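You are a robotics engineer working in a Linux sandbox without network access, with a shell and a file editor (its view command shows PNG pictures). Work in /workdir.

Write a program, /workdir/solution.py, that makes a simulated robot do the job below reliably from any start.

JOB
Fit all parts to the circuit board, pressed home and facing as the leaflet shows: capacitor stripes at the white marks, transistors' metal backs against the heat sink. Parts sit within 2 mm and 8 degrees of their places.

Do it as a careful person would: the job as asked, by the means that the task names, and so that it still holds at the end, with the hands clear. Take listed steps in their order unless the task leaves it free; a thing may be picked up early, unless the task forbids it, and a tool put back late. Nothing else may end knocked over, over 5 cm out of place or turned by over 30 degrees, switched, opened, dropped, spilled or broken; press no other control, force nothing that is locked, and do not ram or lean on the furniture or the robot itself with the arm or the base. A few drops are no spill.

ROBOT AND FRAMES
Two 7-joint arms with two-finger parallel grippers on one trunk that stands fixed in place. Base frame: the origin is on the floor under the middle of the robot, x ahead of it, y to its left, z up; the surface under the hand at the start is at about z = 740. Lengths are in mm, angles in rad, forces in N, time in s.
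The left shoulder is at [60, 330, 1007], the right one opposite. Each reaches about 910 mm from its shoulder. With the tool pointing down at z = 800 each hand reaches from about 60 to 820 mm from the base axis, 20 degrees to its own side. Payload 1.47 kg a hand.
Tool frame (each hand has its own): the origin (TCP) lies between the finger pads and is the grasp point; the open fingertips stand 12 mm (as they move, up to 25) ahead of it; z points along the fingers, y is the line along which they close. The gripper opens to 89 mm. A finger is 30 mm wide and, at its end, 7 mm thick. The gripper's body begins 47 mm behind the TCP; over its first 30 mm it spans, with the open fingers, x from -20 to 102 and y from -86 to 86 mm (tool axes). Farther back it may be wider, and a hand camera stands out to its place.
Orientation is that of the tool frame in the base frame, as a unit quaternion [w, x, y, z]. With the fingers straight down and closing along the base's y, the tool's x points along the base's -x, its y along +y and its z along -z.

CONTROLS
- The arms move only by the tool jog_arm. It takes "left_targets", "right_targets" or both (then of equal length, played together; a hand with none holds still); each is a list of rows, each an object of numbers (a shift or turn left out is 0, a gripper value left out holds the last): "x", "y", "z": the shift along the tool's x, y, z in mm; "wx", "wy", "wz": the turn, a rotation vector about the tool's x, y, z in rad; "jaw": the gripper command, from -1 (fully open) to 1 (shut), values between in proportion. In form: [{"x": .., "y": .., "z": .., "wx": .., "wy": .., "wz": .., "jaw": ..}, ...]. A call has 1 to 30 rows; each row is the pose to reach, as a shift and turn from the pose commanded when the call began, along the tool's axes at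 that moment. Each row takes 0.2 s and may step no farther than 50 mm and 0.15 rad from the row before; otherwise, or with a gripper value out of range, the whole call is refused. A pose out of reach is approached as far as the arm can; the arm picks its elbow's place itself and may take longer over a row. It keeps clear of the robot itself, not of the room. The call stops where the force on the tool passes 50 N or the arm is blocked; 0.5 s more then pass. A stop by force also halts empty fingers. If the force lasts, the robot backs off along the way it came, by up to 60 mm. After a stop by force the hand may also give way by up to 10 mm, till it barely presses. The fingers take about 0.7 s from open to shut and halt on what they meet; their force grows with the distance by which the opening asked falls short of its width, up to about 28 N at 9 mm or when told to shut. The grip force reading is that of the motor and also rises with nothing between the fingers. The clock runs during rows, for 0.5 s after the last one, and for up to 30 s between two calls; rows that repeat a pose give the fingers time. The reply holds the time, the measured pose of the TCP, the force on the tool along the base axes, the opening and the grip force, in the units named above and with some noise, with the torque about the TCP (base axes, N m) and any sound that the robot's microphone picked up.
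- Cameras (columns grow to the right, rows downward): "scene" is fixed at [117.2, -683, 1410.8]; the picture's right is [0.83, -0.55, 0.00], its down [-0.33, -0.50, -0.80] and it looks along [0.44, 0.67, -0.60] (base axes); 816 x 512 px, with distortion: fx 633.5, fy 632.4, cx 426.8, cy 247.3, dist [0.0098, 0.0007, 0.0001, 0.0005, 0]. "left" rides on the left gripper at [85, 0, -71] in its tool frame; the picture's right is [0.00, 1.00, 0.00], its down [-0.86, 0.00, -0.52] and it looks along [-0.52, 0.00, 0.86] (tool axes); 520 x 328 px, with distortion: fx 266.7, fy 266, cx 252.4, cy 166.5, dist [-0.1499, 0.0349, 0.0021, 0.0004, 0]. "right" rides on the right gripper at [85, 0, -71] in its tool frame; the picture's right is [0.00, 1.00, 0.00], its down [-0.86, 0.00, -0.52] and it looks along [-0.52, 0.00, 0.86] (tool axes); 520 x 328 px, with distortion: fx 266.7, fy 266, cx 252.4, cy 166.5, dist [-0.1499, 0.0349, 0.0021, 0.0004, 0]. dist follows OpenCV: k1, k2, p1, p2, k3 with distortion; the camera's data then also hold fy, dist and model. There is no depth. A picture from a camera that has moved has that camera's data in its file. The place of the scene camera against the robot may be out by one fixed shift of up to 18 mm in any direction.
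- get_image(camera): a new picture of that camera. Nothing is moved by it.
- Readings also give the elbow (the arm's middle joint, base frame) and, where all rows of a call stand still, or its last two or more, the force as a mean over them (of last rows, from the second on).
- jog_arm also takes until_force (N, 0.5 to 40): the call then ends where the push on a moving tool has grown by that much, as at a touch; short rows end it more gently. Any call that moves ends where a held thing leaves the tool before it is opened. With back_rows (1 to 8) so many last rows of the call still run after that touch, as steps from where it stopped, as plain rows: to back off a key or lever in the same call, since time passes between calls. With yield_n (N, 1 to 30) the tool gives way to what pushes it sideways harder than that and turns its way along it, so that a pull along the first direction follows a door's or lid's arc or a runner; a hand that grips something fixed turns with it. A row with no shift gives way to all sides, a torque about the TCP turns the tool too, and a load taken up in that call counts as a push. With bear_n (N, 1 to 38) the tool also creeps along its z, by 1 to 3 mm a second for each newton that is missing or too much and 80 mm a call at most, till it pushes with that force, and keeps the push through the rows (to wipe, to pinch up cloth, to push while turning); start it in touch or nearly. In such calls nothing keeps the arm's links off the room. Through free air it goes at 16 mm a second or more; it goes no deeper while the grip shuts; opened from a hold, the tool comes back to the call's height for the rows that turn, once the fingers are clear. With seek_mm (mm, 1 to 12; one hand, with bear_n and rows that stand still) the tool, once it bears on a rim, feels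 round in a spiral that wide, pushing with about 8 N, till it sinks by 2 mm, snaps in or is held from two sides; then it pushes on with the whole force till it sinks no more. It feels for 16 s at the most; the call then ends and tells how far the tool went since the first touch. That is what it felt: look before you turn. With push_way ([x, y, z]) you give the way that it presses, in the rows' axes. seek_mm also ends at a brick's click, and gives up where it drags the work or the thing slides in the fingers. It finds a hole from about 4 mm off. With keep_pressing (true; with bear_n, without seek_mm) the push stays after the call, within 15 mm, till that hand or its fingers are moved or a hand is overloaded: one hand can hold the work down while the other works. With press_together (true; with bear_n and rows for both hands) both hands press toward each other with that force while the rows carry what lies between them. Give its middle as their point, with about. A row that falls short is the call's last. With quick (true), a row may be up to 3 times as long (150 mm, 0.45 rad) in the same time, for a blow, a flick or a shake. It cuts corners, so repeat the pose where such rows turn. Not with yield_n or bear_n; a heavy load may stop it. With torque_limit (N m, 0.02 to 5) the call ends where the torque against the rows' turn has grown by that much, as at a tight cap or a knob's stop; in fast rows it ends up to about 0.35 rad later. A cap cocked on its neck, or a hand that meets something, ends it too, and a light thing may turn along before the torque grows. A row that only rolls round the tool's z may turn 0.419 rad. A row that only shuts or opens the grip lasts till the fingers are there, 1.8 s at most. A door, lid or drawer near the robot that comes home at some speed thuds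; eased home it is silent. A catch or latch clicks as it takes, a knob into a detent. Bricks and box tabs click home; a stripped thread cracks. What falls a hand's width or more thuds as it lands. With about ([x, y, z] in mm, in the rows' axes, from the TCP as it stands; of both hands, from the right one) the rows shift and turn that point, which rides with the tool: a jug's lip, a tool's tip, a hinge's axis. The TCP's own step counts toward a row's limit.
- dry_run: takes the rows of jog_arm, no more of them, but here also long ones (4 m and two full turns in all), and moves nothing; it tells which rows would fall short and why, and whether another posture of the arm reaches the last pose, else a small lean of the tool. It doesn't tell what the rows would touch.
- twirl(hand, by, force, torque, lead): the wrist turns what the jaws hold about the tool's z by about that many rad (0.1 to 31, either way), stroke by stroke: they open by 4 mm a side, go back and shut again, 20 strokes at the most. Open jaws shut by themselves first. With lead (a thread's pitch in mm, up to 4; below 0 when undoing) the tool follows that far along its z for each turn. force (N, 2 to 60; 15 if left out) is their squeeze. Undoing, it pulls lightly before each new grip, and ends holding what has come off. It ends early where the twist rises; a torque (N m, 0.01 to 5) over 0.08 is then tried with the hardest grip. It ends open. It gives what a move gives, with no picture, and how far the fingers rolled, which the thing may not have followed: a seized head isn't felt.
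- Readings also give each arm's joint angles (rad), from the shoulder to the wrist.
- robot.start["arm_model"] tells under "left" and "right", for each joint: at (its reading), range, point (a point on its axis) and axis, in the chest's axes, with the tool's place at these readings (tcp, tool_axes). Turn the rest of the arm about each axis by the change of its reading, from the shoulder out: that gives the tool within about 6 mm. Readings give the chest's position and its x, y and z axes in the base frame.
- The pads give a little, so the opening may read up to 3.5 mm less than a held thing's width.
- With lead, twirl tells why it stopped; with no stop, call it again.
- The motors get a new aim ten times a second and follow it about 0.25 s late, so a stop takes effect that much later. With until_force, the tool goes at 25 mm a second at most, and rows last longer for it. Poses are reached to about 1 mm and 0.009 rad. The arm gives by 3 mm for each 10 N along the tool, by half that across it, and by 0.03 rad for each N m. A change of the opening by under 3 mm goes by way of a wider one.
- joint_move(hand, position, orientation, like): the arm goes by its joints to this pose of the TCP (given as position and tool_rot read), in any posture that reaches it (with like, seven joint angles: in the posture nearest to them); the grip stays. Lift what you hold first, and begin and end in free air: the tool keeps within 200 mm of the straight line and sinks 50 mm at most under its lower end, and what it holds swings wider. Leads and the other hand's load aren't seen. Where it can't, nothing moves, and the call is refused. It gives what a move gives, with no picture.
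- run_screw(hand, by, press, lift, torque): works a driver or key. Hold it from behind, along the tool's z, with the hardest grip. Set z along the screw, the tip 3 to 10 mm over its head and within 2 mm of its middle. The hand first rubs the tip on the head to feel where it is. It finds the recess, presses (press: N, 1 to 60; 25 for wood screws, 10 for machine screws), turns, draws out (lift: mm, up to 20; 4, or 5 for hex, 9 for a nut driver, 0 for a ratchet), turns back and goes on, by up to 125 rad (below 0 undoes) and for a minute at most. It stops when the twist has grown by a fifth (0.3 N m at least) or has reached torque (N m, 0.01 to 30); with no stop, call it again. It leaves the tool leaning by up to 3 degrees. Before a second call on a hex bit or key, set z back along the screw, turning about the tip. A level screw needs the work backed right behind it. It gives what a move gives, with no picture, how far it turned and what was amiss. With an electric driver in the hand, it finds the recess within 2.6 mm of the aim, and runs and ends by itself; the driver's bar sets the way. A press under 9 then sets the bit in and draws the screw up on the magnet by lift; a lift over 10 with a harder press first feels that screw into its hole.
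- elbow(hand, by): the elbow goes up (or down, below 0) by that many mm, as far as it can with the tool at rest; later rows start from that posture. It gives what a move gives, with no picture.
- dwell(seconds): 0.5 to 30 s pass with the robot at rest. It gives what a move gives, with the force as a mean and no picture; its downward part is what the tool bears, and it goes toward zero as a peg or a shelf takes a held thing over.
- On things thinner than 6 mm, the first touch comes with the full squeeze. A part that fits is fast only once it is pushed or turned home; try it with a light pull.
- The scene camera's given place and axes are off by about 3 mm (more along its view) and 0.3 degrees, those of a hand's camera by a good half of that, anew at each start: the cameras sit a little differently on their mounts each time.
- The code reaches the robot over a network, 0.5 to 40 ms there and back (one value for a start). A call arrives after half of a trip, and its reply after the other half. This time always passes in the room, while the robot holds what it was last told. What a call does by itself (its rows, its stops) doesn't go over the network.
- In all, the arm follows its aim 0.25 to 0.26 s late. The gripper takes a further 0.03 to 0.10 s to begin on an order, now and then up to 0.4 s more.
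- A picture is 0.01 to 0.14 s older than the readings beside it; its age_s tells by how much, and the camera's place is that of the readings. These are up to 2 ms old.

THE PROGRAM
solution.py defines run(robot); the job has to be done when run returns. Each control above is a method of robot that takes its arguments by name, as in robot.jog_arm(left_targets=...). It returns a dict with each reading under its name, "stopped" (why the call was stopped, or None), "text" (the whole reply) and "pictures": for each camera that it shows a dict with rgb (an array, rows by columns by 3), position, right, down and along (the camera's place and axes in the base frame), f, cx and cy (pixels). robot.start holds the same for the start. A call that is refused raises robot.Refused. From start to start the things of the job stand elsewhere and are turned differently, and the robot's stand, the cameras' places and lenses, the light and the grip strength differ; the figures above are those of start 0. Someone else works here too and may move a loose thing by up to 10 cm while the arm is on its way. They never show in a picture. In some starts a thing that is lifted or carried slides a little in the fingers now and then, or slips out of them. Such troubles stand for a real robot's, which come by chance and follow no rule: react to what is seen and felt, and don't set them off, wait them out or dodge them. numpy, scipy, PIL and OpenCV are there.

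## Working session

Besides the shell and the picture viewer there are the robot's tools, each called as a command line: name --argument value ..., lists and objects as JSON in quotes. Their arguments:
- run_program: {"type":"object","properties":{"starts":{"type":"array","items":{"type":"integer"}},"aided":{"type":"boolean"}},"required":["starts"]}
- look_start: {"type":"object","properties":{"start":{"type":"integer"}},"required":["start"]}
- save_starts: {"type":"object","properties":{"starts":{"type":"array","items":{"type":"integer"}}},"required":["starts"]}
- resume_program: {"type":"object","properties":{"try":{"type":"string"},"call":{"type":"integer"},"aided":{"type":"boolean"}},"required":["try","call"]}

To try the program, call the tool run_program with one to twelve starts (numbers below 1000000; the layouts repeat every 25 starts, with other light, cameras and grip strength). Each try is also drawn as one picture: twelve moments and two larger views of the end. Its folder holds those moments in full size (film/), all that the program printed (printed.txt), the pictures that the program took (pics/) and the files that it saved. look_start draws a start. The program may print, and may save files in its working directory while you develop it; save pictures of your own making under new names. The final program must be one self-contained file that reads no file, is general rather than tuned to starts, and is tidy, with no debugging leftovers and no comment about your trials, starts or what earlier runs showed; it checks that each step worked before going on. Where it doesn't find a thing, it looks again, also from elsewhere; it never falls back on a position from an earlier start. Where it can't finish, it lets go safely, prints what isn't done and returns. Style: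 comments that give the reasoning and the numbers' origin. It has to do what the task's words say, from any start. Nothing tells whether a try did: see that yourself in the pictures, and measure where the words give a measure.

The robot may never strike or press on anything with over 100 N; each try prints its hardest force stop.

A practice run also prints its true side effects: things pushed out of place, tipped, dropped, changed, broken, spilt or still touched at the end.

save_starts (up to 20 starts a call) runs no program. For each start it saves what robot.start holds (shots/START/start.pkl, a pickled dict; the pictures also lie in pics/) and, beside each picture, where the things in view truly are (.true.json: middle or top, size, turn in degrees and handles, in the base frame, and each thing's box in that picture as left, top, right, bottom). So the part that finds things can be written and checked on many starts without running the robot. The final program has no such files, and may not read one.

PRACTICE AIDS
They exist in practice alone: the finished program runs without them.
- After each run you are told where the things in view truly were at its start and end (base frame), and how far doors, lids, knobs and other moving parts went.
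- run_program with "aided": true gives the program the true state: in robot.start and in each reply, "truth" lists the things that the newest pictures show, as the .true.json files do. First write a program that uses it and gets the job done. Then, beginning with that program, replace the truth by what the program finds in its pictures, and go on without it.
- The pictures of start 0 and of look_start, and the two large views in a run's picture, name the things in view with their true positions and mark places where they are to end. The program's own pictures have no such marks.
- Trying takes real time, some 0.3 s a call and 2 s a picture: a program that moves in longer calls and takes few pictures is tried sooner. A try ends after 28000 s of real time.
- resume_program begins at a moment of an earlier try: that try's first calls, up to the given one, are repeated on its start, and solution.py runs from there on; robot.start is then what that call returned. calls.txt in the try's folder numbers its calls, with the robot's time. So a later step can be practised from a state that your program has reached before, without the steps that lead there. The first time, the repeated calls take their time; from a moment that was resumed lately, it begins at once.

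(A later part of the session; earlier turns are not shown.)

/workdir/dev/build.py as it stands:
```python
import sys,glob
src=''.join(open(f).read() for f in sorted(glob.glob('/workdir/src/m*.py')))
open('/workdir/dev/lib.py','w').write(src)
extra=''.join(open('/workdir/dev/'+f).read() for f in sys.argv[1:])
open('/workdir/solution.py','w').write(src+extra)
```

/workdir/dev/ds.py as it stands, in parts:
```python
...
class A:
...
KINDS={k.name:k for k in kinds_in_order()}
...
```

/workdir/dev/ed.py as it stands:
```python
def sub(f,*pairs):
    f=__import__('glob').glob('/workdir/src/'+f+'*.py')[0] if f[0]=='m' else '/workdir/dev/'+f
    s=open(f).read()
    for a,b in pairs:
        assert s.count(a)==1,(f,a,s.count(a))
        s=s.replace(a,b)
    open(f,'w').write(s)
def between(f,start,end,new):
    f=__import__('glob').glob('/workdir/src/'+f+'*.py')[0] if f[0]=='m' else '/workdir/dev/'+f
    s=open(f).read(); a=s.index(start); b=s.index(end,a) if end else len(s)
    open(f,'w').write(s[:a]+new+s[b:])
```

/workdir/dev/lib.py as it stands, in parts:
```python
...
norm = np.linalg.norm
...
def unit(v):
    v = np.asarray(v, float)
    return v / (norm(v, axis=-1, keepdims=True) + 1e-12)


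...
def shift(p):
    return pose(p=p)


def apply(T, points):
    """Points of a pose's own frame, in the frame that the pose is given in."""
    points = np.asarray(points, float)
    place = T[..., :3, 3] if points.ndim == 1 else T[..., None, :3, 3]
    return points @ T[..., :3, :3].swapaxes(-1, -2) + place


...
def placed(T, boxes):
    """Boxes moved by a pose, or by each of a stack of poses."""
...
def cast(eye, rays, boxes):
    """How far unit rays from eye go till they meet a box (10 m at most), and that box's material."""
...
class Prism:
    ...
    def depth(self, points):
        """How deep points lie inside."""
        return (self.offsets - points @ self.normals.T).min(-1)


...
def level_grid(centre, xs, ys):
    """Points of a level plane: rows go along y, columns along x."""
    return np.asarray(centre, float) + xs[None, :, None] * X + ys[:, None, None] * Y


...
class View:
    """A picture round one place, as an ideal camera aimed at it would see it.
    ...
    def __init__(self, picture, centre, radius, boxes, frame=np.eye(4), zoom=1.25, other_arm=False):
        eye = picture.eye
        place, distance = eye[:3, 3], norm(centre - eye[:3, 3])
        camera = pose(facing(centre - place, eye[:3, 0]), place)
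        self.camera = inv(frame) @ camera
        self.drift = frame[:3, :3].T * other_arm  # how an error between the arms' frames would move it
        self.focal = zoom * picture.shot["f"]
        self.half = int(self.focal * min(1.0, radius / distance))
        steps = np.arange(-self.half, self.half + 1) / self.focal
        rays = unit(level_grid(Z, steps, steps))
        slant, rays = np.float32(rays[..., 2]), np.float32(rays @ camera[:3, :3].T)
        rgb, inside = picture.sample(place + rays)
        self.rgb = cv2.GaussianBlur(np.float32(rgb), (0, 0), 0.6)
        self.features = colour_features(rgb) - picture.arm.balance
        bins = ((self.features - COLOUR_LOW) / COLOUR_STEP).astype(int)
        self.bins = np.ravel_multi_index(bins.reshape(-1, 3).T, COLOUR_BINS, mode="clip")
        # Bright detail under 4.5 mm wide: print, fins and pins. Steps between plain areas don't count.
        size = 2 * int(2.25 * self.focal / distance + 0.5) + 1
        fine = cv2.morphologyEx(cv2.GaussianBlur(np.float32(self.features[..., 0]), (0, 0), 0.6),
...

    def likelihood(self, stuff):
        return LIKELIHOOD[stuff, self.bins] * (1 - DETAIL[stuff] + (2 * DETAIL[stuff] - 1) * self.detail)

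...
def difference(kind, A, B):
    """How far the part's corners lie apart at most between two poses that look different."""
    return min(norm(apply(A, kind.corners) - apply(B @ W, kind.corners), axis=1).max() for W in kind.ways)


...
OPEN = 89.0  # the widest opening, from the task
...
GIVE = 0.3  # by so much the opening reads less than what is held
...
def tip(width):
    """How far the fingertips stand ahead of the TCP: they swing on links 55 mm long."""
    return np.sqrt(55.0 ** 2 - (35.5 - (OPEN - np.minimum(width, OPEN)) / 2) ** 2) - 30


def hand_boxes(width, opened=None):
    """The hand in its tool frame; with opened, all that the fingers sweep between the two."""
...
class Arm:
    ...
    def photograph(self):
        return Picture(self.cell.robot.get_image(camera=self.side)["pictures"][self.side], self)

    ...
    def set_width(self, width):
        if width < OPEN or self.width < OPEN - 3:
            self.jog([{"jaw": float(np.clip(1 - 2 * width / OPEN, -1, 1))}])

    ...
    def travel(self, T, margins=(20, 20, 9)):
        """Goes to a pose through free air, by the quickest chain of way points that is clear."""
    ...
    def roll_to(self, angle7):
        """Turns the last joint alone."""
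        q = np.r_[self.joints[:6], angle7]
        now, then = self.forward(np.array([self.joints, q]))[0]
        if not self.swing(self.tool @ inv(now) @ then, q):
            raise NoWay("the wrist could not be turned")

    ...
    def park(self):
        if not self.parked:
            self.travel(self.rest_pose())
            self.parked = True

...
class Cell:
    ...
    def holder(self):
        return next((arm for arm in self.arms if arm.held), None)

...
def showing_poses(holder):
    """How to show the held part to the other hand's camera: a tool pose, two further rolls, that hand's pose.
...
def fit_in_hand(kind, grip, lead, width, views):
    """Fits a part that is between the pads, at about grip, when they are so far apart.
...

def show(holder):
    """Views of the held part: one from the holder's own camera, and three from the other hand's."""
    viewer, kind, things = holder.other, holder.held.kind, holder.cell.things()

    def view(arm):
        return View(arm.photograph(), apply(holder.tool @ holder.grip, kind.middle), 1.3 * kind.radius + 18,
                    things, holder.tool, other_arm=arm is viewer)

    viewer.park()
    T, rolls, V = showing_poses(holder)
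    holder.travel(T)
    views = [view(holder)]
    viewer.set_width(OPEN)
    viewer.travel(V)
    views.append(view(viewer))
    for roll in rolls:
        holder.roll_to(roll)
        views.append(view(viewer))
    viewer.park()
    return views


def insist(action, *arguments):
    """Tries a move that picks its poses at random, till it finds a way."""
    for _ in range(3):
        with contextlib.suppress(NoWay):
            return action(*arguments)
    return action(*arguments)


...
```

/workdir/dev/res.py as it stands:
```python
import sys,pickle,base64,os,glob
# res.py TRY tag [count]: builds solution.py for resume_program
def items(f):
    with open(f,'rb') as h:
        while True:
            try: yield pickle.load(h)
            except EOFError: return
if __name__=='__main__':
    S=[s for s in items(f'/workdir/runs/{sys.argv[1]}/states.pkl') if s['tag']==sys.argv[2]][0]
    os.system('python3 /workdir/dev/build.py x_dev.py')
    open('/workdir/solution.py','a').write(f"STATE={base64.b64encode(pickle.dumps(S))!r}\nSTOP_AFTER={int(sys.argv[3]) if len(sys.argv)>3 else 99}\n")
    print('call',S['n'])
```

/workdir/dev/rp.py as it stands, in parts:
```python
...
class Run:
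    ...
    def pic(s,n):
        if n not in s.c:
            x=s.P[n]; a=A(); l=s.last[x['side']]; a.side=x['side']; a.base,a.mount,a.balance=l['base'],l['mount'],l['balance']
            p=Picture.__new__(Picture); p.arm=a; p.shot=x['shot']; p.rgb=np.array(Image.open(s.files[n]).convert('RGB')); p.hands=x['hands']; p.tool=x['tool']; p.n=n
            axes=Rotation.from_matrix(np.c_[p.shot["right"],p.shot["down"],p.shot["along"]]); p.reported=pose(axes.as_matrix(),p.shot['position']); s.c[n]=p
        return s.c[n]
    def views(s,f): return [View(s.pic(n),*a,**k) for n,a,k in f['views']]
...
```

View /tmp/o.png

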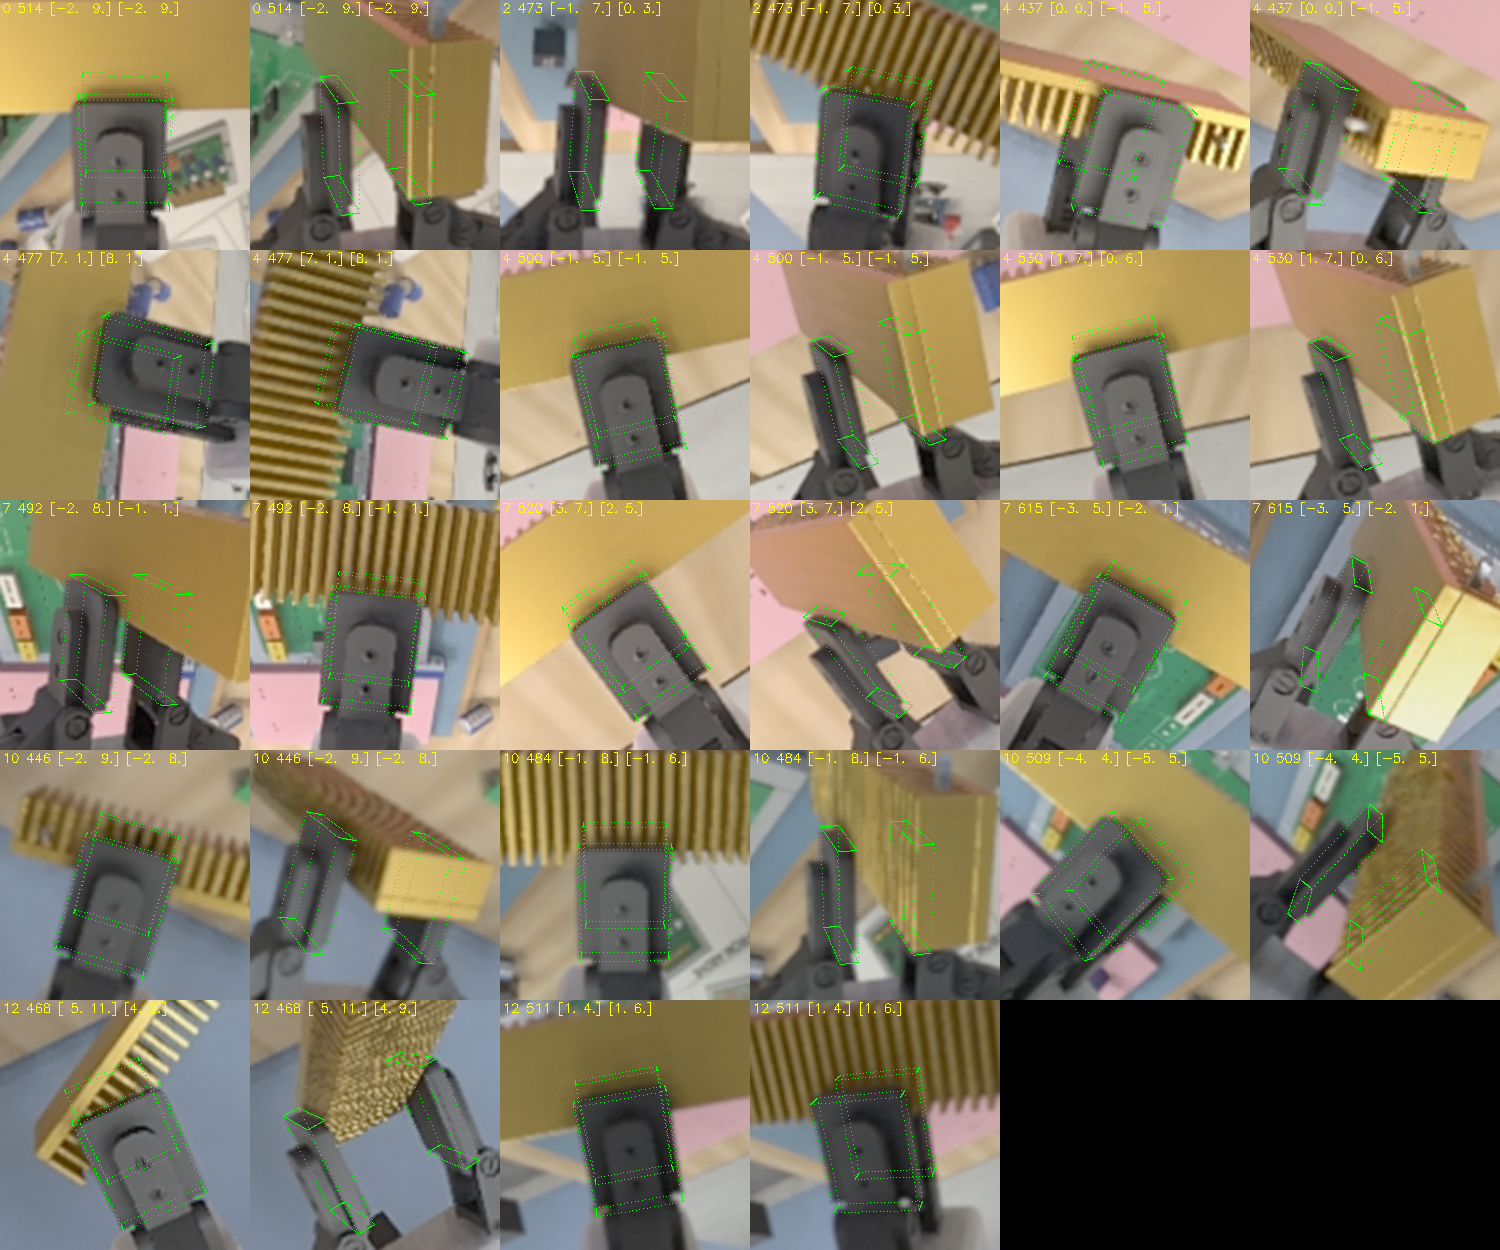

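```bash
cd /workdir; export OMP_NUM_THREADS=1 OPENBLAS_NUM_THREADS=1; sed -n 290,411p src/m4*.py; cat > /tmp/e2.py <<'E'
import sys; sys.path.insert(0,'/workdir/dev')
from ed import *
sub('m4',('''        steps = np.arange(-self.half, self.half + 1) / self.focal
        rays = unit(level_grid(Z, steps, steps))
        slant''','''        rays = self.rays()
        slant'''),
('''    def likelihood(self, stuff):''','''    def rays(self):
        """Each pixel's line of sight, in the camera's axes."""
        steps = np.arange(-self.half, self.half + 1) / self.focal
        return unit(level_grid(Z, steps, steps))

    def likelihood(self, stuff):'''))
between('m8','def show(holder):','def insist(','''def align(pictures, tools, width, load):
    """Corrects the place that the other hand's pictures were taken from, by the holder's dark fingers in them.

    Away from the board the two arms' readings disagree by up to 4 mm, more than a pin is thick.
    """
    match, reach = 0, 10
    for picture, T in zip(pictures, tools):
        middle = apply(T, (tip(width) - 15) * Z)
        view = View(picture, middle, 50, [])
        axes, eye = view.camera[:3, :3], view.camera[:3, 3]
        fingers, part = (cast(eye, view.rays().reshape(-1, 3) @ axes.T, placed(T, boxes))[0].reshape(view.depth.shape)
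                         for boxes in (hand_boxes(width)[:4], load))
        mask = np.float32(fingers < 1e3)
        outline = cv2.GaussianBlur(mask, (0, 0), 3) - cv2.GaussianBlur(mask, (0, 0), 1)
        outline *= 1 - cv2.dilate(mask * (part < fingers), np.ones((13, 13), np.uint8))
        match += cv2.matchTemplate(np.minimum(view.rgb.max(2), 160), outline[reach:-reach, reach:-reach], cv2.TM_CCOEFF)
    offset = axes[:, :2] @ (reach - np.array(cv2.minMaxLoc(match)[3])) * norm(middle - eye) / view.focal
    for picture in pictures:
        picture.reported = shift(picture.arm.base[:3, :3] @ offset) @ picture.reported


def show(holder):
    """Views of the held part: one from the holder's own camera, and three from the other hand's."""
    viewer, kind, things = holder.other, holder.held.kind, holder.cell.things()
    viewer.park()
    T, rolls, V = showing_poses(holder)
    holder.travel(T)
    shots = [(holder.photograph(), holder.tool)]
    viewer.set_width(OPEN)
    viewer.travel(V)
    shots.append((viewer.photograph(), holder.tool))
    for roll in rolls:
        holder.roll_to(roll)
        shots.append((viewer.photograph(), holder.tool))
    viewer.park()
    align(*zip(*shots[1:]), holder.width, placed(holder.grip, kind.boxes))
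    return [View(picture, apply(T @ holder.grip, kind.middle), 1.3 * kind.radius + 18, things, T,
                 other_arm=picture.arm is viewer) for picture, T in shots]


''')
E
python3 /tmp/e2.py; python3 dev/build.py; cat > dev/t_al3.py <<'E'
from rp import *
import multiprocessing as mp, lib
def one(name):
    r=Run(name); out=[]; seen={}
    for i,f in enumerate(r.fits):
        if 'inspect' not in f['stage']: continue
        seen[f['kind']]=seen.get(f['kind'],0)+1
        if seen[f['kind']]>(12 if f['kind']=='transistor' else 2): continue
        k=KINDS[f['kind']]; side=r.P[f['views'][0][0]]['side']; w=f['widths'][side=='right']; res=[]
        for mode in (0,1):
            if mode:
                ps=[r.pic(v[0]) for v in f['views'][1:]]; p0=ps[0].reported[:3,3].copy()
                align(ps,[v[1][3] for v in f['views'][1:]],w,placed(f['seed'],k.boxes)); off=ps[0].reported[:3,3]-p0
            V=r.views(f); lib.RANDOM=np.random.default_rng(i); fit=fit_in_hand(k,f['seed'],80*(k.name=='transistor'),w+GIVE,V)
            res.append((fit.quality,fit.score,fit.lead,norm((fit.views[1].camera-V[1].camera)[:3,3]),fit.pose))
        out.append((name,f['t'],k.name,norm(off),[x[:4] for x in res],difference(k,res[0][4],res[1][4]))); r.c.clear()
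    return out
if __name__=='__main__':
    with mp.Pool(2) as P: R=sum(P.map(one,[f'017_start{s}' for s in sys.argv[1:]],1),[])
    for n in KINDS:
        x=[o for o in R if o[2]==n]
        if x: A=np.array([o[4] for o in x]); A[...,2]=np.minimum(A[...,2],999); print(f'{n:12s}',len(x),'off',np.round(np.mean([o[3] for o in x]),1),'q,score,lead,drift',A.mean(0).round(2).tolist(),'minq',A[...,0].min(0).round(2).tolist())
    for o in R:
        if o[5]>3 or o[4][1][0]<0.9 or o[4][1][0]<o[4][0][0]-0.25: print(o[0][4:],o[1],o[2],round(o[3],1),np.round(o[4],1).tolist(),round(o[5],1))
E
time python3 dev/t_al3.py 1 0 10 12 4 6
```

```text
    best.lead = min([best.score - f.score for f in fits if difference(kind, f.pose, best.pose) > 8] + [np.inf])
    return best


def fit_on_bench(kind, centre, views, spread, seeds=()):
    """Fits a part that rests on the bench near centre."""
    outer = kind.points[kind.few[::3]]

    def doubt(T):
        # Nothing floats, and nothing sinks in but pins, into the foam or the board.
        points = apply(T, outer)
        floor = support(points)
        over = points[..., 2] - floor
        sunk = np.where((outer[:, 2] < 0) & (floor > MAT_TOP), 0, -over).max(1)
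        return 0.05 * np.maximum(sunk - 2, 0) + 0.01 * np.maximum(over.min(1) - 3, 0)

    # Most parts rest on a face; some lean on an edge of the tray or of a foam pad.
    level = (turn(rad(np.arange(0, 90, 10))[:, None] * Z)[:, None] @ CUBE_TURNS).reshape(-1, 3, 3)
    R = np.r_[level, level, level, Rotation.random(600, RANDOM).as_matrix()]
    if kind.radius > 50:  # the heat sink does not stand on end
        R = np.tile(R[abs(R[:, 2, 1]) < 0.3], (3, 1, 1))
    T = jiggle(kind, pose(R, centre - R @ kind.middle), spread, 0.05)
    return best_fit(kind, np.concatenate([T] + [np.repeat(S[None], 3, 0) for S in seeds]), views, doubt)


def colour_votes(kinds, pictures, boxes):
    """Places above the bench, and for each kind how clearly the pictures show each of its looks there."""
    grid = level_grid((0, 0, 0), np.arange(-220, 320, 4.0), np.arange(-540, 540, 4.0)).reshape(-1, 3)
    grid = np.concatenate([grid + (support(grid) + height)[:, None] * Z for height in (4, 11, 18, 24)])
    totals, count = [np.zeros((len(kind.looks), len(grid))) for kind in kinds], 3  # a few pictures may agree by chance
    for picture in pictures:
        view = View(picture, apply(picture.eye, 300 * Z), np.inf, boxes, zoom=0.9)
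        u, v, depth = view.project(grid, np.eye(4))
        at = view.pixel(u, v)
        weight = (1 < depth) * (depth < view.nearest.ravel()[at] + 3) * (330 / np.maximum(depth, 330)) ** 3
        count = count + weight
        # The fingers, the leaflet's drawings and the room have all sorts of colours.
        gaudy = np.isin(view.stuff, (UNKNOWN, FINGER, WHITE))
        for total, kind in zip(totals, kinds):
            size = int(view.focal / 300 * kind.boxes[0, 3, :3].prod() ** (1 / 3))  # the part's core, from 300 mm
            for row, odds in zip(total, np.where(gaudy, -1.5, view.evidence(kind)[kind.looks])):
                # No picture votes against a place: it may show the part edge on, or from its other side.
                row += weight * np.maximum(0.5 + cv2.blur(odds.reshape(view.depth.shape), (size, size)).ravel()[at], 0)
    return grid, [total / count for total in totals]


def best_views(pictures, place, radius, boxes, count=4):
    """Views of a place from those pictures that show it largest and from the most different sides."""
    pictures = [p for p in pictures if p.in_sight(place + 12 * AROUND[100::10], boxes).mean() > 0.6]
    rays = np.array([place - p.eye[:3, 3] for p in pictures]).reshape(-1, 3)
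    chosen = spread_out(unit(rays), norm(rays, axis=1) / 80, count, enough=0.6)
    return [View(pictures[k], place, radius, boxes) for k in sorted(set(chosen))]


def locate(kind, place, pictures, boxes, spread=3.0, seeds=()):
    """The best fit of a part that rests near a place, or None where no picture shows the place."""
    fit = None
    for _ in range(3):
        views = best_views(pictures, place, kind.radius + 14 + 2 * spread, boxes)
        if not views:
            break
        fit = fit_on_bench(kind, place, views, spread, seeds)
        moved, place, seeds = norm(apply(fit.pose, kind.middle) - place), apply(fit.pose, kind.middle), [fit.pose]
        # The views may have cut the part off; and the right colour with a poor outline asks for a wider search.
        if fit.colour < -0.5 or moved < 12 and (fit.outline > 0.4 or fit.colour < 0):
            break
        spread = max(spread, 6)
    return fit


def find_parts(wanted, pictures, boxes, least=0.8, blanks=()):
    """Yields parts in pictures of the bench, up to as many as wanted gives for each kind.

    boxes are the known things, blanks places that needn't be tried, least the quality asked for.
    The kinds that are hardest to mistake go first; what they cover is then accounted for.
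    """
    found = []

    def known():
        return np.concatenate([boxes] + [part.boxes() for part in found])

    def is_free(kind, T):
        """Whether a part could be there, beside the known things, whose boxes are on the large side."""
        cores = np.array([kind.boxes[:1], kind.boxes[:1]])
        cores[1, 0, 3, :3] = 0
        return (gaps(placed(T, cores), known()) > (-10, 0.5)).all()

    def fits(kind, grid, looks):
        """Fits at the places with the most votes; those that leave some doubt come last."""
        doubtful, tried = [], list(blanks)
        for votes in looks:
            # Shadows and gaps draw votes for black, and now and then pass for a small black part.
            rank, (tries, sure) = votes.copy(), (22, 1.45) if kind.stuff == BLACK else (9, 1.2)
            while tries > 0:
                near = np.flatnonzero(votes > 0.1)
                for place in tried:
                    near = near[norm(grid[near] - place, axis=1) > 16]
                for part in found:
                    off = abs(apply(inv(part.pose), grid[near]) - part.kind.middle) - part.kind.boxes[0, 3, :3]
                    near = near[off.max(1) > 4]
                if not len(near):
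                    break
                tried.append(grid[near[rank[near].argmax()]])
                fit = locate(kind, tried[-1], pictures, known(), kind.radius / 5)
                tries -= 1 if fit else 0.25
                if fit and fit.quality > sure and len(fit.views) > 1:
                    yield fit
                elif fit and fit.quality > least:
                    doubtful.append(fit)
                else:  # false votes come in crowds, as from the shadows between fitted parts
                    rank[norm(grid - tried[-1], axis=1) < 90] *= 0.85
        yield from sorted(doubtful, key=lambda f: -f.quality * len(f.views) ** 0.3)

    for colours in ((FINS, BLUE, GREEN), (YELLOW, ORANGE, RED, COPPER), (BLACK,)):
        kinds = sorted((k for k in wanted if wanted[k] and k.stuff in colours),
                       key=lambda k: (colours.index(k.stuff), -k.radius))
        grid, votes = colour_votes(kinds, pictures if kinds else [], known())
        for kind, own in zip(kinds, votes):
            for fit in itertools.islice((f for f in fits(kind, grid, own) if is_free(kind, f.pose)), wanted[kind]):
                found.append(Part(kind, fit.pose))
                found[-1].fit = fit
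                yield found[-1]
transistor   32 off 2.0 q,score,lead,drift [[1.07, 154.55, 79.58, 0.4], [1.11, 156.05, 81.13, 0.42]] minq [0.44, 0.49]
heat sink    10 off 3.8 q,score,lead,drift [[1.46, 8289.92, 249.83, 1.43], [1.48, 8230.93, 344.04, 2.37]] minq [1.16, 1.14]
capacitor    12 off 2.1 q,score,lead,drift [[1.39, 1468.18, 225.58, 2.19], [1.42, 1500.32, 221.57, 2.23]] minq [1.22, 1.2]
relay        7 off 2.1 q,score,lead,drift [[1.3, 1170.5, 159.01, 1.96], [1.33, 1157.53, 152.87, 1.92]] minq [1.14, 1.15]
choke        12 off 1.6 q,score,lead,drift [[1.28, 1052.88, 509.43, 1.28], [1.3, 1085.04, 477.59, 1.1]] minq [0.99, 1.06]
terminal     12 off 1.2 q,score,lead,drift [[1.46, 1111.42, 304.75, 1.37], [1.48, 1121.67, 297.6, 1.04]] minq [1.13, 1.18]
yellow fuse  9 off 1.9 q,score,lead,drift [[1.18, 1177.55, 310.03, 1.56], [1.24, 1206.79, 341.54, 1.61]] minq [0.93, 1.14]
orange fuse  10 off 2.2 q,score,lead,drift [[1.29, 1154.49, 322.8, 1.29], [1.31, 1180.39, 319.58, 1.52]] minq [1.15, 1.14]
logic card   9 off 1.2 q,score,lead,drift [[1.68, 1138.4, 663.37, 1.69], [1.69, 1150.17, 670.09, 1.68]] minq [1.47, 1.48]
start1 169.6 transistor 3.5 [[0.4, -5.3, 3.6, 0.2], [0.7, 66.6, 50.5, 0.4]] 5.8
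start1 182.8 transistor 3.5 [[0.6, 31.1, 95.5, 0.5], [0.7, 58.8, 108.3, 0.2]] 6.3
start1 199.2 transistor 3.4 [[0.7, 62.5, 109.2, 0.1], [1.0, 124.4, 122.5, 0.5]] 4.4
start1 401.6 transistor 3.5 [[0.7, 49.7, 16.2, 0.1], [0.9, 108.7, 75.6, 0.4]] 5.9
start1 414.4 transistor 3.5 [[0.8, 60.6, 49.0, 0.5], [0.5, 12.4, 77.1, 0.3]] 2.3
start1 427.0 transistor 3.5 [[0.6, 37.7, 51.8, 0.3], [0.7, 58.5, 63.0, 0.5]] 5.2
start1 454.9 transistor 3.1 [[0.9, 100.2, 77.7, 0.5], [0.8, 90.7, 74.9, 0.3]] 2.9
start1 571.4 transistor 2.9 [[0.5, -0.7, 31.2, 0.2], [0.5, -2.8, 15.5, 0.6]] 14.1
start1 586.2 transistor 2.2 [[0.6, 14.2, 23.3, 0.3], [1.0, -16.2, 13.7, 0.5]] 44.9
start0 173.1 transistor 1.6 [[1.2, 216.7, 93.6, 0.4], [1.2, 196.9, 91.6, 0.3]] 3.3
start0 315.8 transistor 0.7 [[0.8, 106.6, 111.2, 0.4], [0.8, 107.7, 38.1, 0.3]] 3.5
start0 514.5 heat sink 6.9 [[1.3, 9425.0, 142.7, 1.4], [1.4, 9572.7, 791.3, 2.9]] 157.5
start10 446.5 heat sink 6.2 [[1.3, 6256.7, 237.4, 1.5], [1.3, 6288.2, 208.6, 3.5]] 5.2
start10 1158.8 relay 4.7 [[1.4, 1144.4, 202.6, 2.4], [1.4, 1056.4, 107.3, 1.6]] 3.3
start12 235.8 transistor 2.4 [[1.2, 218.9, 97.6, 0.7], [1.3, 233.2, 114.2, 0.3]] 3.3
start12 302.7 transistor 2.6 [[1.4, 208.4, 80.7, 0.2], [1.5, 249.7, 78.7, 0.2]] 3.6
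start12 592.5 capacitor 4.2 [[1.2, 1333.1, 204.9, 2.7], [1.2, 1156.8, 156.3, 2.6]] 4.1
start12 1641.0 orange fuse 3.3 [[1.2, 854.2, 231.9, 1.2], [1.3, 938.0, 268.2, 1.4]] 3.2
start6 148.3 transistor 1.0 [[1.2, 183.0, 102.9, 0.8], [1.2, 188.0, 107.6, 0.7]] 4.4
start6 476.7 heat sink 2.0 [[1.6, 9852.3, 360.3, 2.0], [1.5, 9478.4, 665.3, 2.8]] 154.6
real	3m22.176s
user	6m2.718s
sys	0m3.082s
```

```bash
cd /workdir; ls; wc -l src/*; ls dev; cat dev/build.py
```

```text
dev
pics
runs
shots
solution.py
src
start0
tr.py
truth.txt
v
   168 src/m0_geometry.py
    63 src/m1_bench.py
   242 src/m2_parts.py
   179 src/m3_picture.py
   415 src/m4_fit.py
   330 src/m5_arm.py
   199 src/m6_cell.py
   251 src/m7_plan.py
   358 src/m8_job.py
  2205 total
__pycache__
ba0.py
ba1.py
ba2.py
base0.py
build.py
cam0.py
crops.py
drops.py
ds.py
ed.py
exp.py
extra_016_start1.pkl
extra_016_start14.pkl
extra_016_start17.pkl
extra_016_start18.pkl
extra_016_start22.pkl
extra_016_start8.pkl
fin.py
fits.pkl
gt.pkl
gt.py
gt2.py
ins.py
kin0.py
learn.py
learn2.py
lg.py
lib.py
mont.py
moved.py
pnp0.py
pr.py
res.py
rp.py
runs
sock.py
t1.py
t10.py
t11.py
t2.py
t3.py
t4.py
t5.py
t6.py
t7.py
t8.py
t9.py
t_al.py
t_al2.py
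t_al3.py
t_conf.py
t_dbg.py
t_ev.py
t_fg.py
t_fit.py
t_mock.py
t_np.py
t_np2.py
t_one.py
t_plan.py
t_re.py
t_ref.py
t_sh.py
t_sh2.py
t_srch.py
t_sur.py
t_sur2.py
t_sur3.py
t_sur4.py
t_sur5.py
tex.py
x_collect.py
x_dev.py
x_e1.py
x_e2.py
x_exp.py
x_mot.py
x_mot2.py
x_room.py
import sys,glob
src=''.join(open(f).read() for f in sorted(glob.glob('/workdir/src/m*.py')))
open('/workdir/dev/lib.py','w').write(src)
extra=''.join(open('/workdir/dev/'+f).read() for f in sys.argv[1:])
open('/workdir/solution.py','w').write(src+extra)
```

```bash
cd /workdir; cat src/m8*.py
```

```text
# ---------------------------------------------------------------- handling a part

TOUCH = 8.0  # N: a move that should meet nothing ends at this push
PRESS = 20.0  # N: for pressing a part home


def widest_spare(T, width, boxes, choices):
    """The widest of these openings (a side) that leaves the hand at T a gap of 1 mm; else the last."""
    room = [gaps(hands(T[None], np.array([width]), spare), boxes, 1)[0] for spare in choices]
    return next((spare for spare, gap in zip(choices, room) if gap >= 1), choices[-1])


def still_there(arm, part, boxes):
    """Whether the hand that is about to take a part sees it where it was; someone may have moved it."""
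    view = View(arm.photograph(), part.middle, part.kind.radius + 10, boxes)
    fit = Fit(part.kind, part.pose, [view])
    return fit.colour > -0.8 or fit.outline > 0.35


def close_on(arm, T, width):
    """Takes the open fingers along their length to T and shuts them on something so wide."""
    opened = arm.width
    try:
        for goal, step in ((T @ shift(-22 * Z), 12), (T, 5)):
            if arm.slide(goal, step, until_force=TOUCH) and norm((arm.tool - T)[:3, 3]) > 2.5:
                raise Setback("the fingers met something on their way")
        arm.set_width(0)
        if not max(0.6, width - 7) < arm.width < width + 4:
            raise Setback("the fingers did not close on it as they should")
    except Setback:
        let_go(arm, (opened - arm.width) / 2)
        raise


def let_go(arm, spare):
    """Opens the fingers by spare a side and draws them back along their length."""
    arm.set_width(arm.width + GIVE + 2 * spare)
    if arm.held:
        arm.held.pose, arm.held = arm.tool @ arm.grip, None
    arm.slide(arm.tool @ shift(-60 * Z), 12, until_force=2 * TOUCH)


def pull_free(arm):
    """Lifts the part just taken straight up by 16 mm: its pins may be in the foam."""
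    if arm.nudge(16 * Z, step=5, until_force=TOUCH):
        raise Setback("it could not be lifted")


def pick_up(arm, part, grasp):
    cell, others = arm.cell, arm.cell.things(but=part)
    arm.other.park()
    T = part.pose @ grasp.pose
    arm.set_width(grasp.width + 2 * widest_spare(T, grasp.width, others, (7, 5, 3.5, PICK_SPARE)))
    arm.travel(hovering(arm, T))
    if not still_there(arm, part, others):
        raise Setback("it was moved")
    part.failed_grasps.append(grasp.pose)  # this matters only if it has to be picked up again
    close_on(arm, T, grasp.width)
    arm.held, arm.grip, arm.held_width = part, inv(arm.tool) @ part.pose, arm.width
    pull_free(arm)
    if arm.slide(shift(25 * Z) @ hovering(arm, T), 20):
        raise Setback("it could not be lifted")


def showing_poses(holder):
    """How to show the held part to the other hand's camera: a tool pose, two further rolls, that hand's pose.

    The fingers point down and toward the camera, which looks a little into their tips, with the bench behind.
    """
    viewer, cell, kind = holder.other, holder.cell, holder.held.kind
    middle, obstacles = apply(holder.grip, kind.middle), cell.obstacles()
    places, place_costs = stations(holder, 120)
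    axes = compass(rad(RANDOM.uniform(-40, 40, 120) - 90 * holder.sign), -rad(RANDOM.uniform(25, 55, 120)))
    T = pose(facing(axes, Z), places - axes * middle[2])
    q, cost = holder.solve(T)
    # All that the hand and its load sweep as the wrist rolls.
    swept = placed(pose(turn(rad(np.arange(0, 360, 30))[:, None] * Z)), holder.load()).reshape(-1, 4, 4)
    cost += place_costs + np.where(gaps(holder.body(q, T, swept), obstacles) > 22, 0, np.inf)
    R = downward_turns((20, 35, 50, 65), 30)
    views = R @ CAMERA_VIEW
    for i in np.argsort(cost)[:min(30, np.isfinite(cost).sum())]:
        slant = np.arccos(views @ axes[i])
        j = np.flatnonzero(abs(slant - rad(105)) < rad(20))
        V = pose(R[j], places[i] - (135 + kind.radius + norm(middle[:2])) * views[j] - R[j] @ CAMERA)
        p, more = viewer.solve(V)
        room = gaps(viewer.body(p, V, hand_boxes(OPEN)), np.concatenate([obstacles, holder.body(q[i:i + 1], T[i:i + 1], swept)[0]]))
        more += 3 * abs(slant[j] - rad(105)) + 3 * views[j, 2] + np.where(room > 18, 0, np.inf)
        if np.isfinite(more).any():
            V = V[more.argmin()]
            # The fingers hide the tool's y sides; its own camera sees the x side.
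            toward = pose(facing(axes[i], apply(V, CAMERA) - places[i]), T[i, :3, 3])
            rolls = np.array([(20, 140, 215), (35, 155, 230)]) + 55 * (kind.radius > 50)  # the heat sink: broadside
            for poses in toward @ pose(turn(rad(np.r_[rolls, -rolls])[..., None] * Z)):
                joints, awkward = holder.solve(poses)
                if np.isfinite(awkward).all():
                    order = np.argsort(joints[:, 6] * (1 if holder.joints[6] < 0 else -1))
                    return poses[order[0]], joints[order[1:], 6], V
    raise NoWay("there is no room to look at it in the fingers")


def fit_in_hand(kind, grip, lead, width, views):
    """Fits a part that is between the pads, at about grip, when they are so far apart.

    lead tells how sure earlier looks were of the way it faces: the pads may hide all its marks.
    """
    outer = kind.points[kind.few]

    def doubt(G):
        # Some of it is between the pads, and touches both.
        x, y, z = np.moveaxis(apply(G, outer), -1, 0)
        between = (abs(x) < PAD_HALF) & (z < tip(width))
        miss = sum(abs(np.where(between, s * y, -15).max(1) - width / 2) for s in (1, -1))
        turned = np.minimum(1, angle(inv(grip) @ G) / 2) ** 2
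        return 0.03 * np.maximum(miss - 3, 0) + np.clip(lead, 5, SURE) * turned / kind.areas.sum()

    def prior(G):
        # Pads that are on flat faces hold them square and in the middle.
        axis, size, bulk, _ = max(kind.holds, key=lambda h: abs(G[1, :3] @ h[0]))
        skew = cross(axis, G[1, :3])
        if norm(skew) > 0.25 or abs(size - width) > 3:
            return np.zeros(4)
        return np.r_[150 * skew * (1, 1, not kind.round), 4 * apply(G, bulk[:3, 3])[1]]

    # It may have swung round the closing axis, or been mistaken for one of its lookalikes.
    starts = np.repeat(np.r_[[grip] * len(kind.lookalikes), grip @ kind.lookalikes], 200 // len(kind.lookalikes), 0)
    swings = pose(turn(RANDOM.normal(0, 0.35, (len(starts), 1)) * Y))
    pads = shift((tip(width) - 6) * Z)
    starts = np.r_[[grip] * 4, jiggle(kind, starts, 2, 0.08), jiggle(kind, pads @ swings @ inv(pads) @ starts, 3, 0.2)]
    return best_fit(kind, starts, views, doubt, prior)


def align(pictures, tools, width, load):
    """Corrects the place that the other hand's pictures were taken from, by the holder's dark fingers in them.

    Away from the board the two arms' readings disagree by up to 4 mm, more than a pin is thick.
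    """
    match, reach = 0, 10
    for picture, T in zip(pictures, tools):
        middle = apply(T, (tip(width) - 15) * Z)
        view = View(picture, middle, 50, [])
        axes, eye = view.camera[:3, :3], view.camera[:3, 3]
        fingers, part = (cast(eye, view.rays().reshape(-1, 3) @ axes.T, placed(T, boxes))[0].reshape(view.depth.shape)
                         for boxes in (hand_boxes(width)[:4], load))
        mask = np.float32(fingers < 1e3)
        outline = cv2.GaussianBlur(mask, (0, 0), 3) - cv2.GaussianBlur(mask, (0, 0), 1)
        outline *= 1 - cv2.dilate(mask * (part < fingers), np.ones((13, 13), np.uint8))
        match += cv2.matchTemplate(np.minimum(view.rgb.max(2), 160), outline[reach:-reach, reach:-reach], cv2.TM_CCOEFF)
    offset = axes[:, :2] @ (reach - np.array(cv2.minMaxLoc(match)[3])) * norm(middle - eye) / view.focal
    for picture in pictures:
        picture.reported = shift(picture.arm.base[:3, :3] @ offset) @ picture.reported


def show(holder):
    """Views of the held part: one from the holder's own camera, and three from the other hand's."""
    viewer, kind, things = holder.other, holder.held.kind, holder.cell.things()
    viewer.park()
    T, rolls, V = showing_poses(holder)
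    holder.travel(T)
    shots = [(holder.photograph(), holder.tool)]
    viewer.set_width(OPEN)
    viewer.travel(V)
    shots.append((viewer.photograph(), holder.tool))
    for roll in rolls:
        holder.roll_to(roll)
        shots.append((viewer.photograph(), holder.tool))
    viewer.park()
    align(*zip(*shots[1:]), holder.width, placed(holder.grip, kind.boxes))
    return [View(picture, apply(T @ holder.grip, kind.middle), 1.3 * kind.radius + 18, things, T,
                 other_arm=picture.arm is viewer) for picture, T in shots]


def insist(action, *arguments):
    """Tries a move that picks its poses at random, till it finds a way."""
    for _ in range(3):
        with contextlib.suppress(NoWay):
            return action(*arguments)
    return action(*arguments)


def inspect(holder):
    """Measures how the part sits in the fingers."""
    views = insist(show, holder)
    part = holder.held
    fit = fit_in_hand(part.kind, holder.grip, part.lead, holder.width + GIVE, views)
    if fit.quality > 0.5:
        holder.grip, part.lead = fit.pose, fit.lead
    if fit.quality < 0.75:
        raise Setback("it can't be made out in the fingers")


def hand_over(giver, grasp, P):
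    """Passes the part to the other hand, which takes it by grasp while it is at P."""
    taker, part = giver.other, giver.held
    giver.travel(P @ inv(giver.grip))
    spare = widest_spare(grasp.pose, grasp.width, placed(inv(giver.grip), hand_boxes(giver.width)), (7, 5, 4))
    taker.set_width(grasp.width + 2 * spare)
    taker.travel(P @ grasp.pose @ shift(-60 * Z))
    P = giver.tool @ giver.grip
    close_on(taker, P @ grasp.pose, grasp.width)
    giver.held, taker.held, taker.grip, taker.held_width = None, part, inv(taker.tool) @ P, taker.width
    let_go(giver, 4)
    giver.park()


def bear_down(arm, force, rows=2, **options):
    """Pushes straight down with so many N; returns what ended the push, or ""."""
    return arm.jog([{}] * rows, bear_n=force, push_way=(-arm.tool[2, :3]).tolist(), **options)["stopped"] or ""


def press_home(arm, goal):
    """Sets the pins over their holes and presses; True if the part is then fast."""
    T, kind, cell = goal @ inv(arm.grip), arm.held.kind, arm.cell

    def height():
        return (arm.tool @ arm.grip)[2, 3] - goal[2, 3]

    arm.travel(shift(ABOVE * Z) @ T)
    cell.snapped = False
    # Long moves end up to 1 mm off, so a short one follows.
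    for above, step in ((kind.pin_length + 5, 12), (kind.pin_length + 2.5, 4)):
        arm.slide(shift(above * Z) @ T, step, until_force=TOUCH)
    # A light touch first: pins that miss their holes would lever the part round in the fingers.
    if height() < kind.pin_length + 4:
        arm.slide(shift(-3 * Z) @ T, 1.5, until_force=3)
        rim = height()
        if not cell.snapped:
            bear_down(arm, 7, 6, yield_n=1.5)
        entered = cell.snapped or height() < kind.pin_length - 4 or height() < rim - 3
        if not entered:
            entered = "it sank" in bear_down(arm, 12, seek_mm=4) or height() < min(rim, kind.pin_length) - 3
        for force in (16, 24, 32):
            if entered and not cell.snapped:
                bear_down(arm, force, 8, yield_n=1.5)
    if not cell.snapped:
        if arm.nudge((ABOVE - height()) * Z, step=4, until_force=5) and height() < 6:
            return True
    return cell.snapped


def lay_down(arm):
    """Lays the held part down at a free place within easy reach, the hand as upright as its faces allow."""
    cell, kind = arm.cell, arm.held.kind
    up = CUBE_TURNS[(CUBE_TURNS @ inv(arm.grip)[:3, 2])[:, 2].argmin()]
    R = turn(RANDOM.uniform(0, 2 * np.pi, (400, 1)) * Z) @ up
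    places = RANDOM.uniform((-100, -320, 0), (70, 320, 0), (400, 3))
    P = pose(R, places - R @ kind.middle)
    corners = apply(P, kind.corners)
    floor = support(corners, RIMS).max(1)
    P[:, 2, 3] += floor - corners[..., 2].min(1)
    T = P @ inv(arm.grip)
    T[:, 2, 3] += np.maximum(0, 2 - gaps(placed(T, hand_boxes(arm.width + 12)), BENCH))
    others = np.concatenate([cell.things(but=arm.held)[len(BENCH):], BENCH[5:]])
    cost = (np.maximum(arm.solve(T)[1], arm.solve(hovering(arm, T))[1]) + (floor - support(corners).min(1)) / 2
            - gaps(placed(T, arm.load()), others, 45) / 8 + (floor != FOAM_TOP))
    T = T[cost.argmin()]
    arm.other.park()
    arm.travel(shift(ABOVE * Z) @ T)
    arm.slide(shift(-3 * Z) @ T, 8, until_force=3)
    let_go(arm, 5)


def fit_part(plan, part):
    """Brings one part home, by as many handovers as it takes."""
    arm, grasp = plan.best_pick(part)
    pick_up(arm, part, grasp)
    misses = 0  # with each press that fails, another grasp becomes more worth a handover
    for _ in range(8):
        arm = plan.cell.holder()
        try:
            inspect(arm)
            held = grasp_list([(inv(arm.grip), arm.width + GIVE, 1.5 * misses)])
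            costs = plan.fitting_costs(arm, held, least=0)[:, 0]
            passing = plan.handover(arm, held) if costs.min() > 3 else None
            if passing and passing[0].cost < costs.min():
                hand_over(arm, *passing)
                misses = 0
            elif np.isinf(costs.min()) or misses == 4:
                break
            elif press_home(arm, plan.home @ part.kind.ways[costs.argmin()]):
                let_go(arm, widest_spare(arm.tool, arm.width + GIVE, plan.hard, (4, 2.5, RELEASE_SPARE)))
                return
            else:
                misses += 1
        except Setback:
            if not plan.cell.holder():
                raise
    raise Setback("it can't be brought home as it is held")


def check_fitted(cell, part, home):
    """Looks whether the part stands at its home, facing the right way. Only two looks that both deny it count."""
    kind, middle, others = part.kind, apply(home, part.kind.middle), cell.things(but=part)
    for _ in range(2):
        part.pose = home
        best = locate(kind, middle, cell.close_pictures(middle, kind.radius), others, seeds=[home])
        if best:
            there = Fit(kind, *refine(kind, home, best.views, (3, 2, 2)))
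            beaten = best.quality > 1 and best.score > there.score + SURE / 2 and difference(kind, best.pose, home) > 6
            if there.quality > 0.6 and abs(apply(there.pose, kind.middle) - middle).max() < 2.5 and not beaten:
                return
            part.pose = best.pose
    raise Setback("it does not sit in its place as it should")


def recover(cell):
    """After a setback nothing stays in the fingers."""
    arm = cell.holder()
    with contextlib.suppress(Setback):
        if arm:
            insist(lay_down, arm)
    with contextlib.suppress(Setback):
        if cell.holder():  # straight down, then
            arm.nudge(-300 * Z, until_force=3)
            let_go(arm, 5)


def fill(cell, kind, home):
    """Fits a part of this kind to its home; returns why it couldn't be done, or None."""
    plan, reason, cell.snapped = Plan(cell, kind, home), None, False
    for _ in range(12):
        part = None
        try:
            part = cell.next_part(kind)
            if not part:
                return "it was not found"
            # It may have snapped home just as it left the fingers.
            if not cell.snapped or difference(kind, part.pose, home) > 4:
                fit_part(plan, part)
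                check_fitted(cell, part, home)
            part.pose = part.home = home
            return None
        except Setback as setback:
            reason = str(setback)
        recover(cell)
        if part in cell.parts:
            part.setbacks += 1
            if part.setbacks == 4:  # it may be no such part at all
                cell.give_up(part)
    return reason


def run(robot):
    cell = Cell(robot)
    try:
        cell.survey()
    except Setback as setback:
        print(f"Nothing was fitted: {setback}.")
        return
    todo = [(kind, home, None) for kind in cell.kinds for home in kind.homes]
    for _ in range(2):  # what could not be done in its turn gets another at the end
        todo = [(kind, home, reason) for kind, home, _ in todo if (reason := fill(cell, kind, home))]
    for arm in cell.arms:
        with contextlib.suppress(Setback):
            arm.park()
    for kind, home, reason in todo:
        print(f"Not fitted: the {kind.name} at {home[:2, 3]} mm from the board's middle; {reason}.")
```

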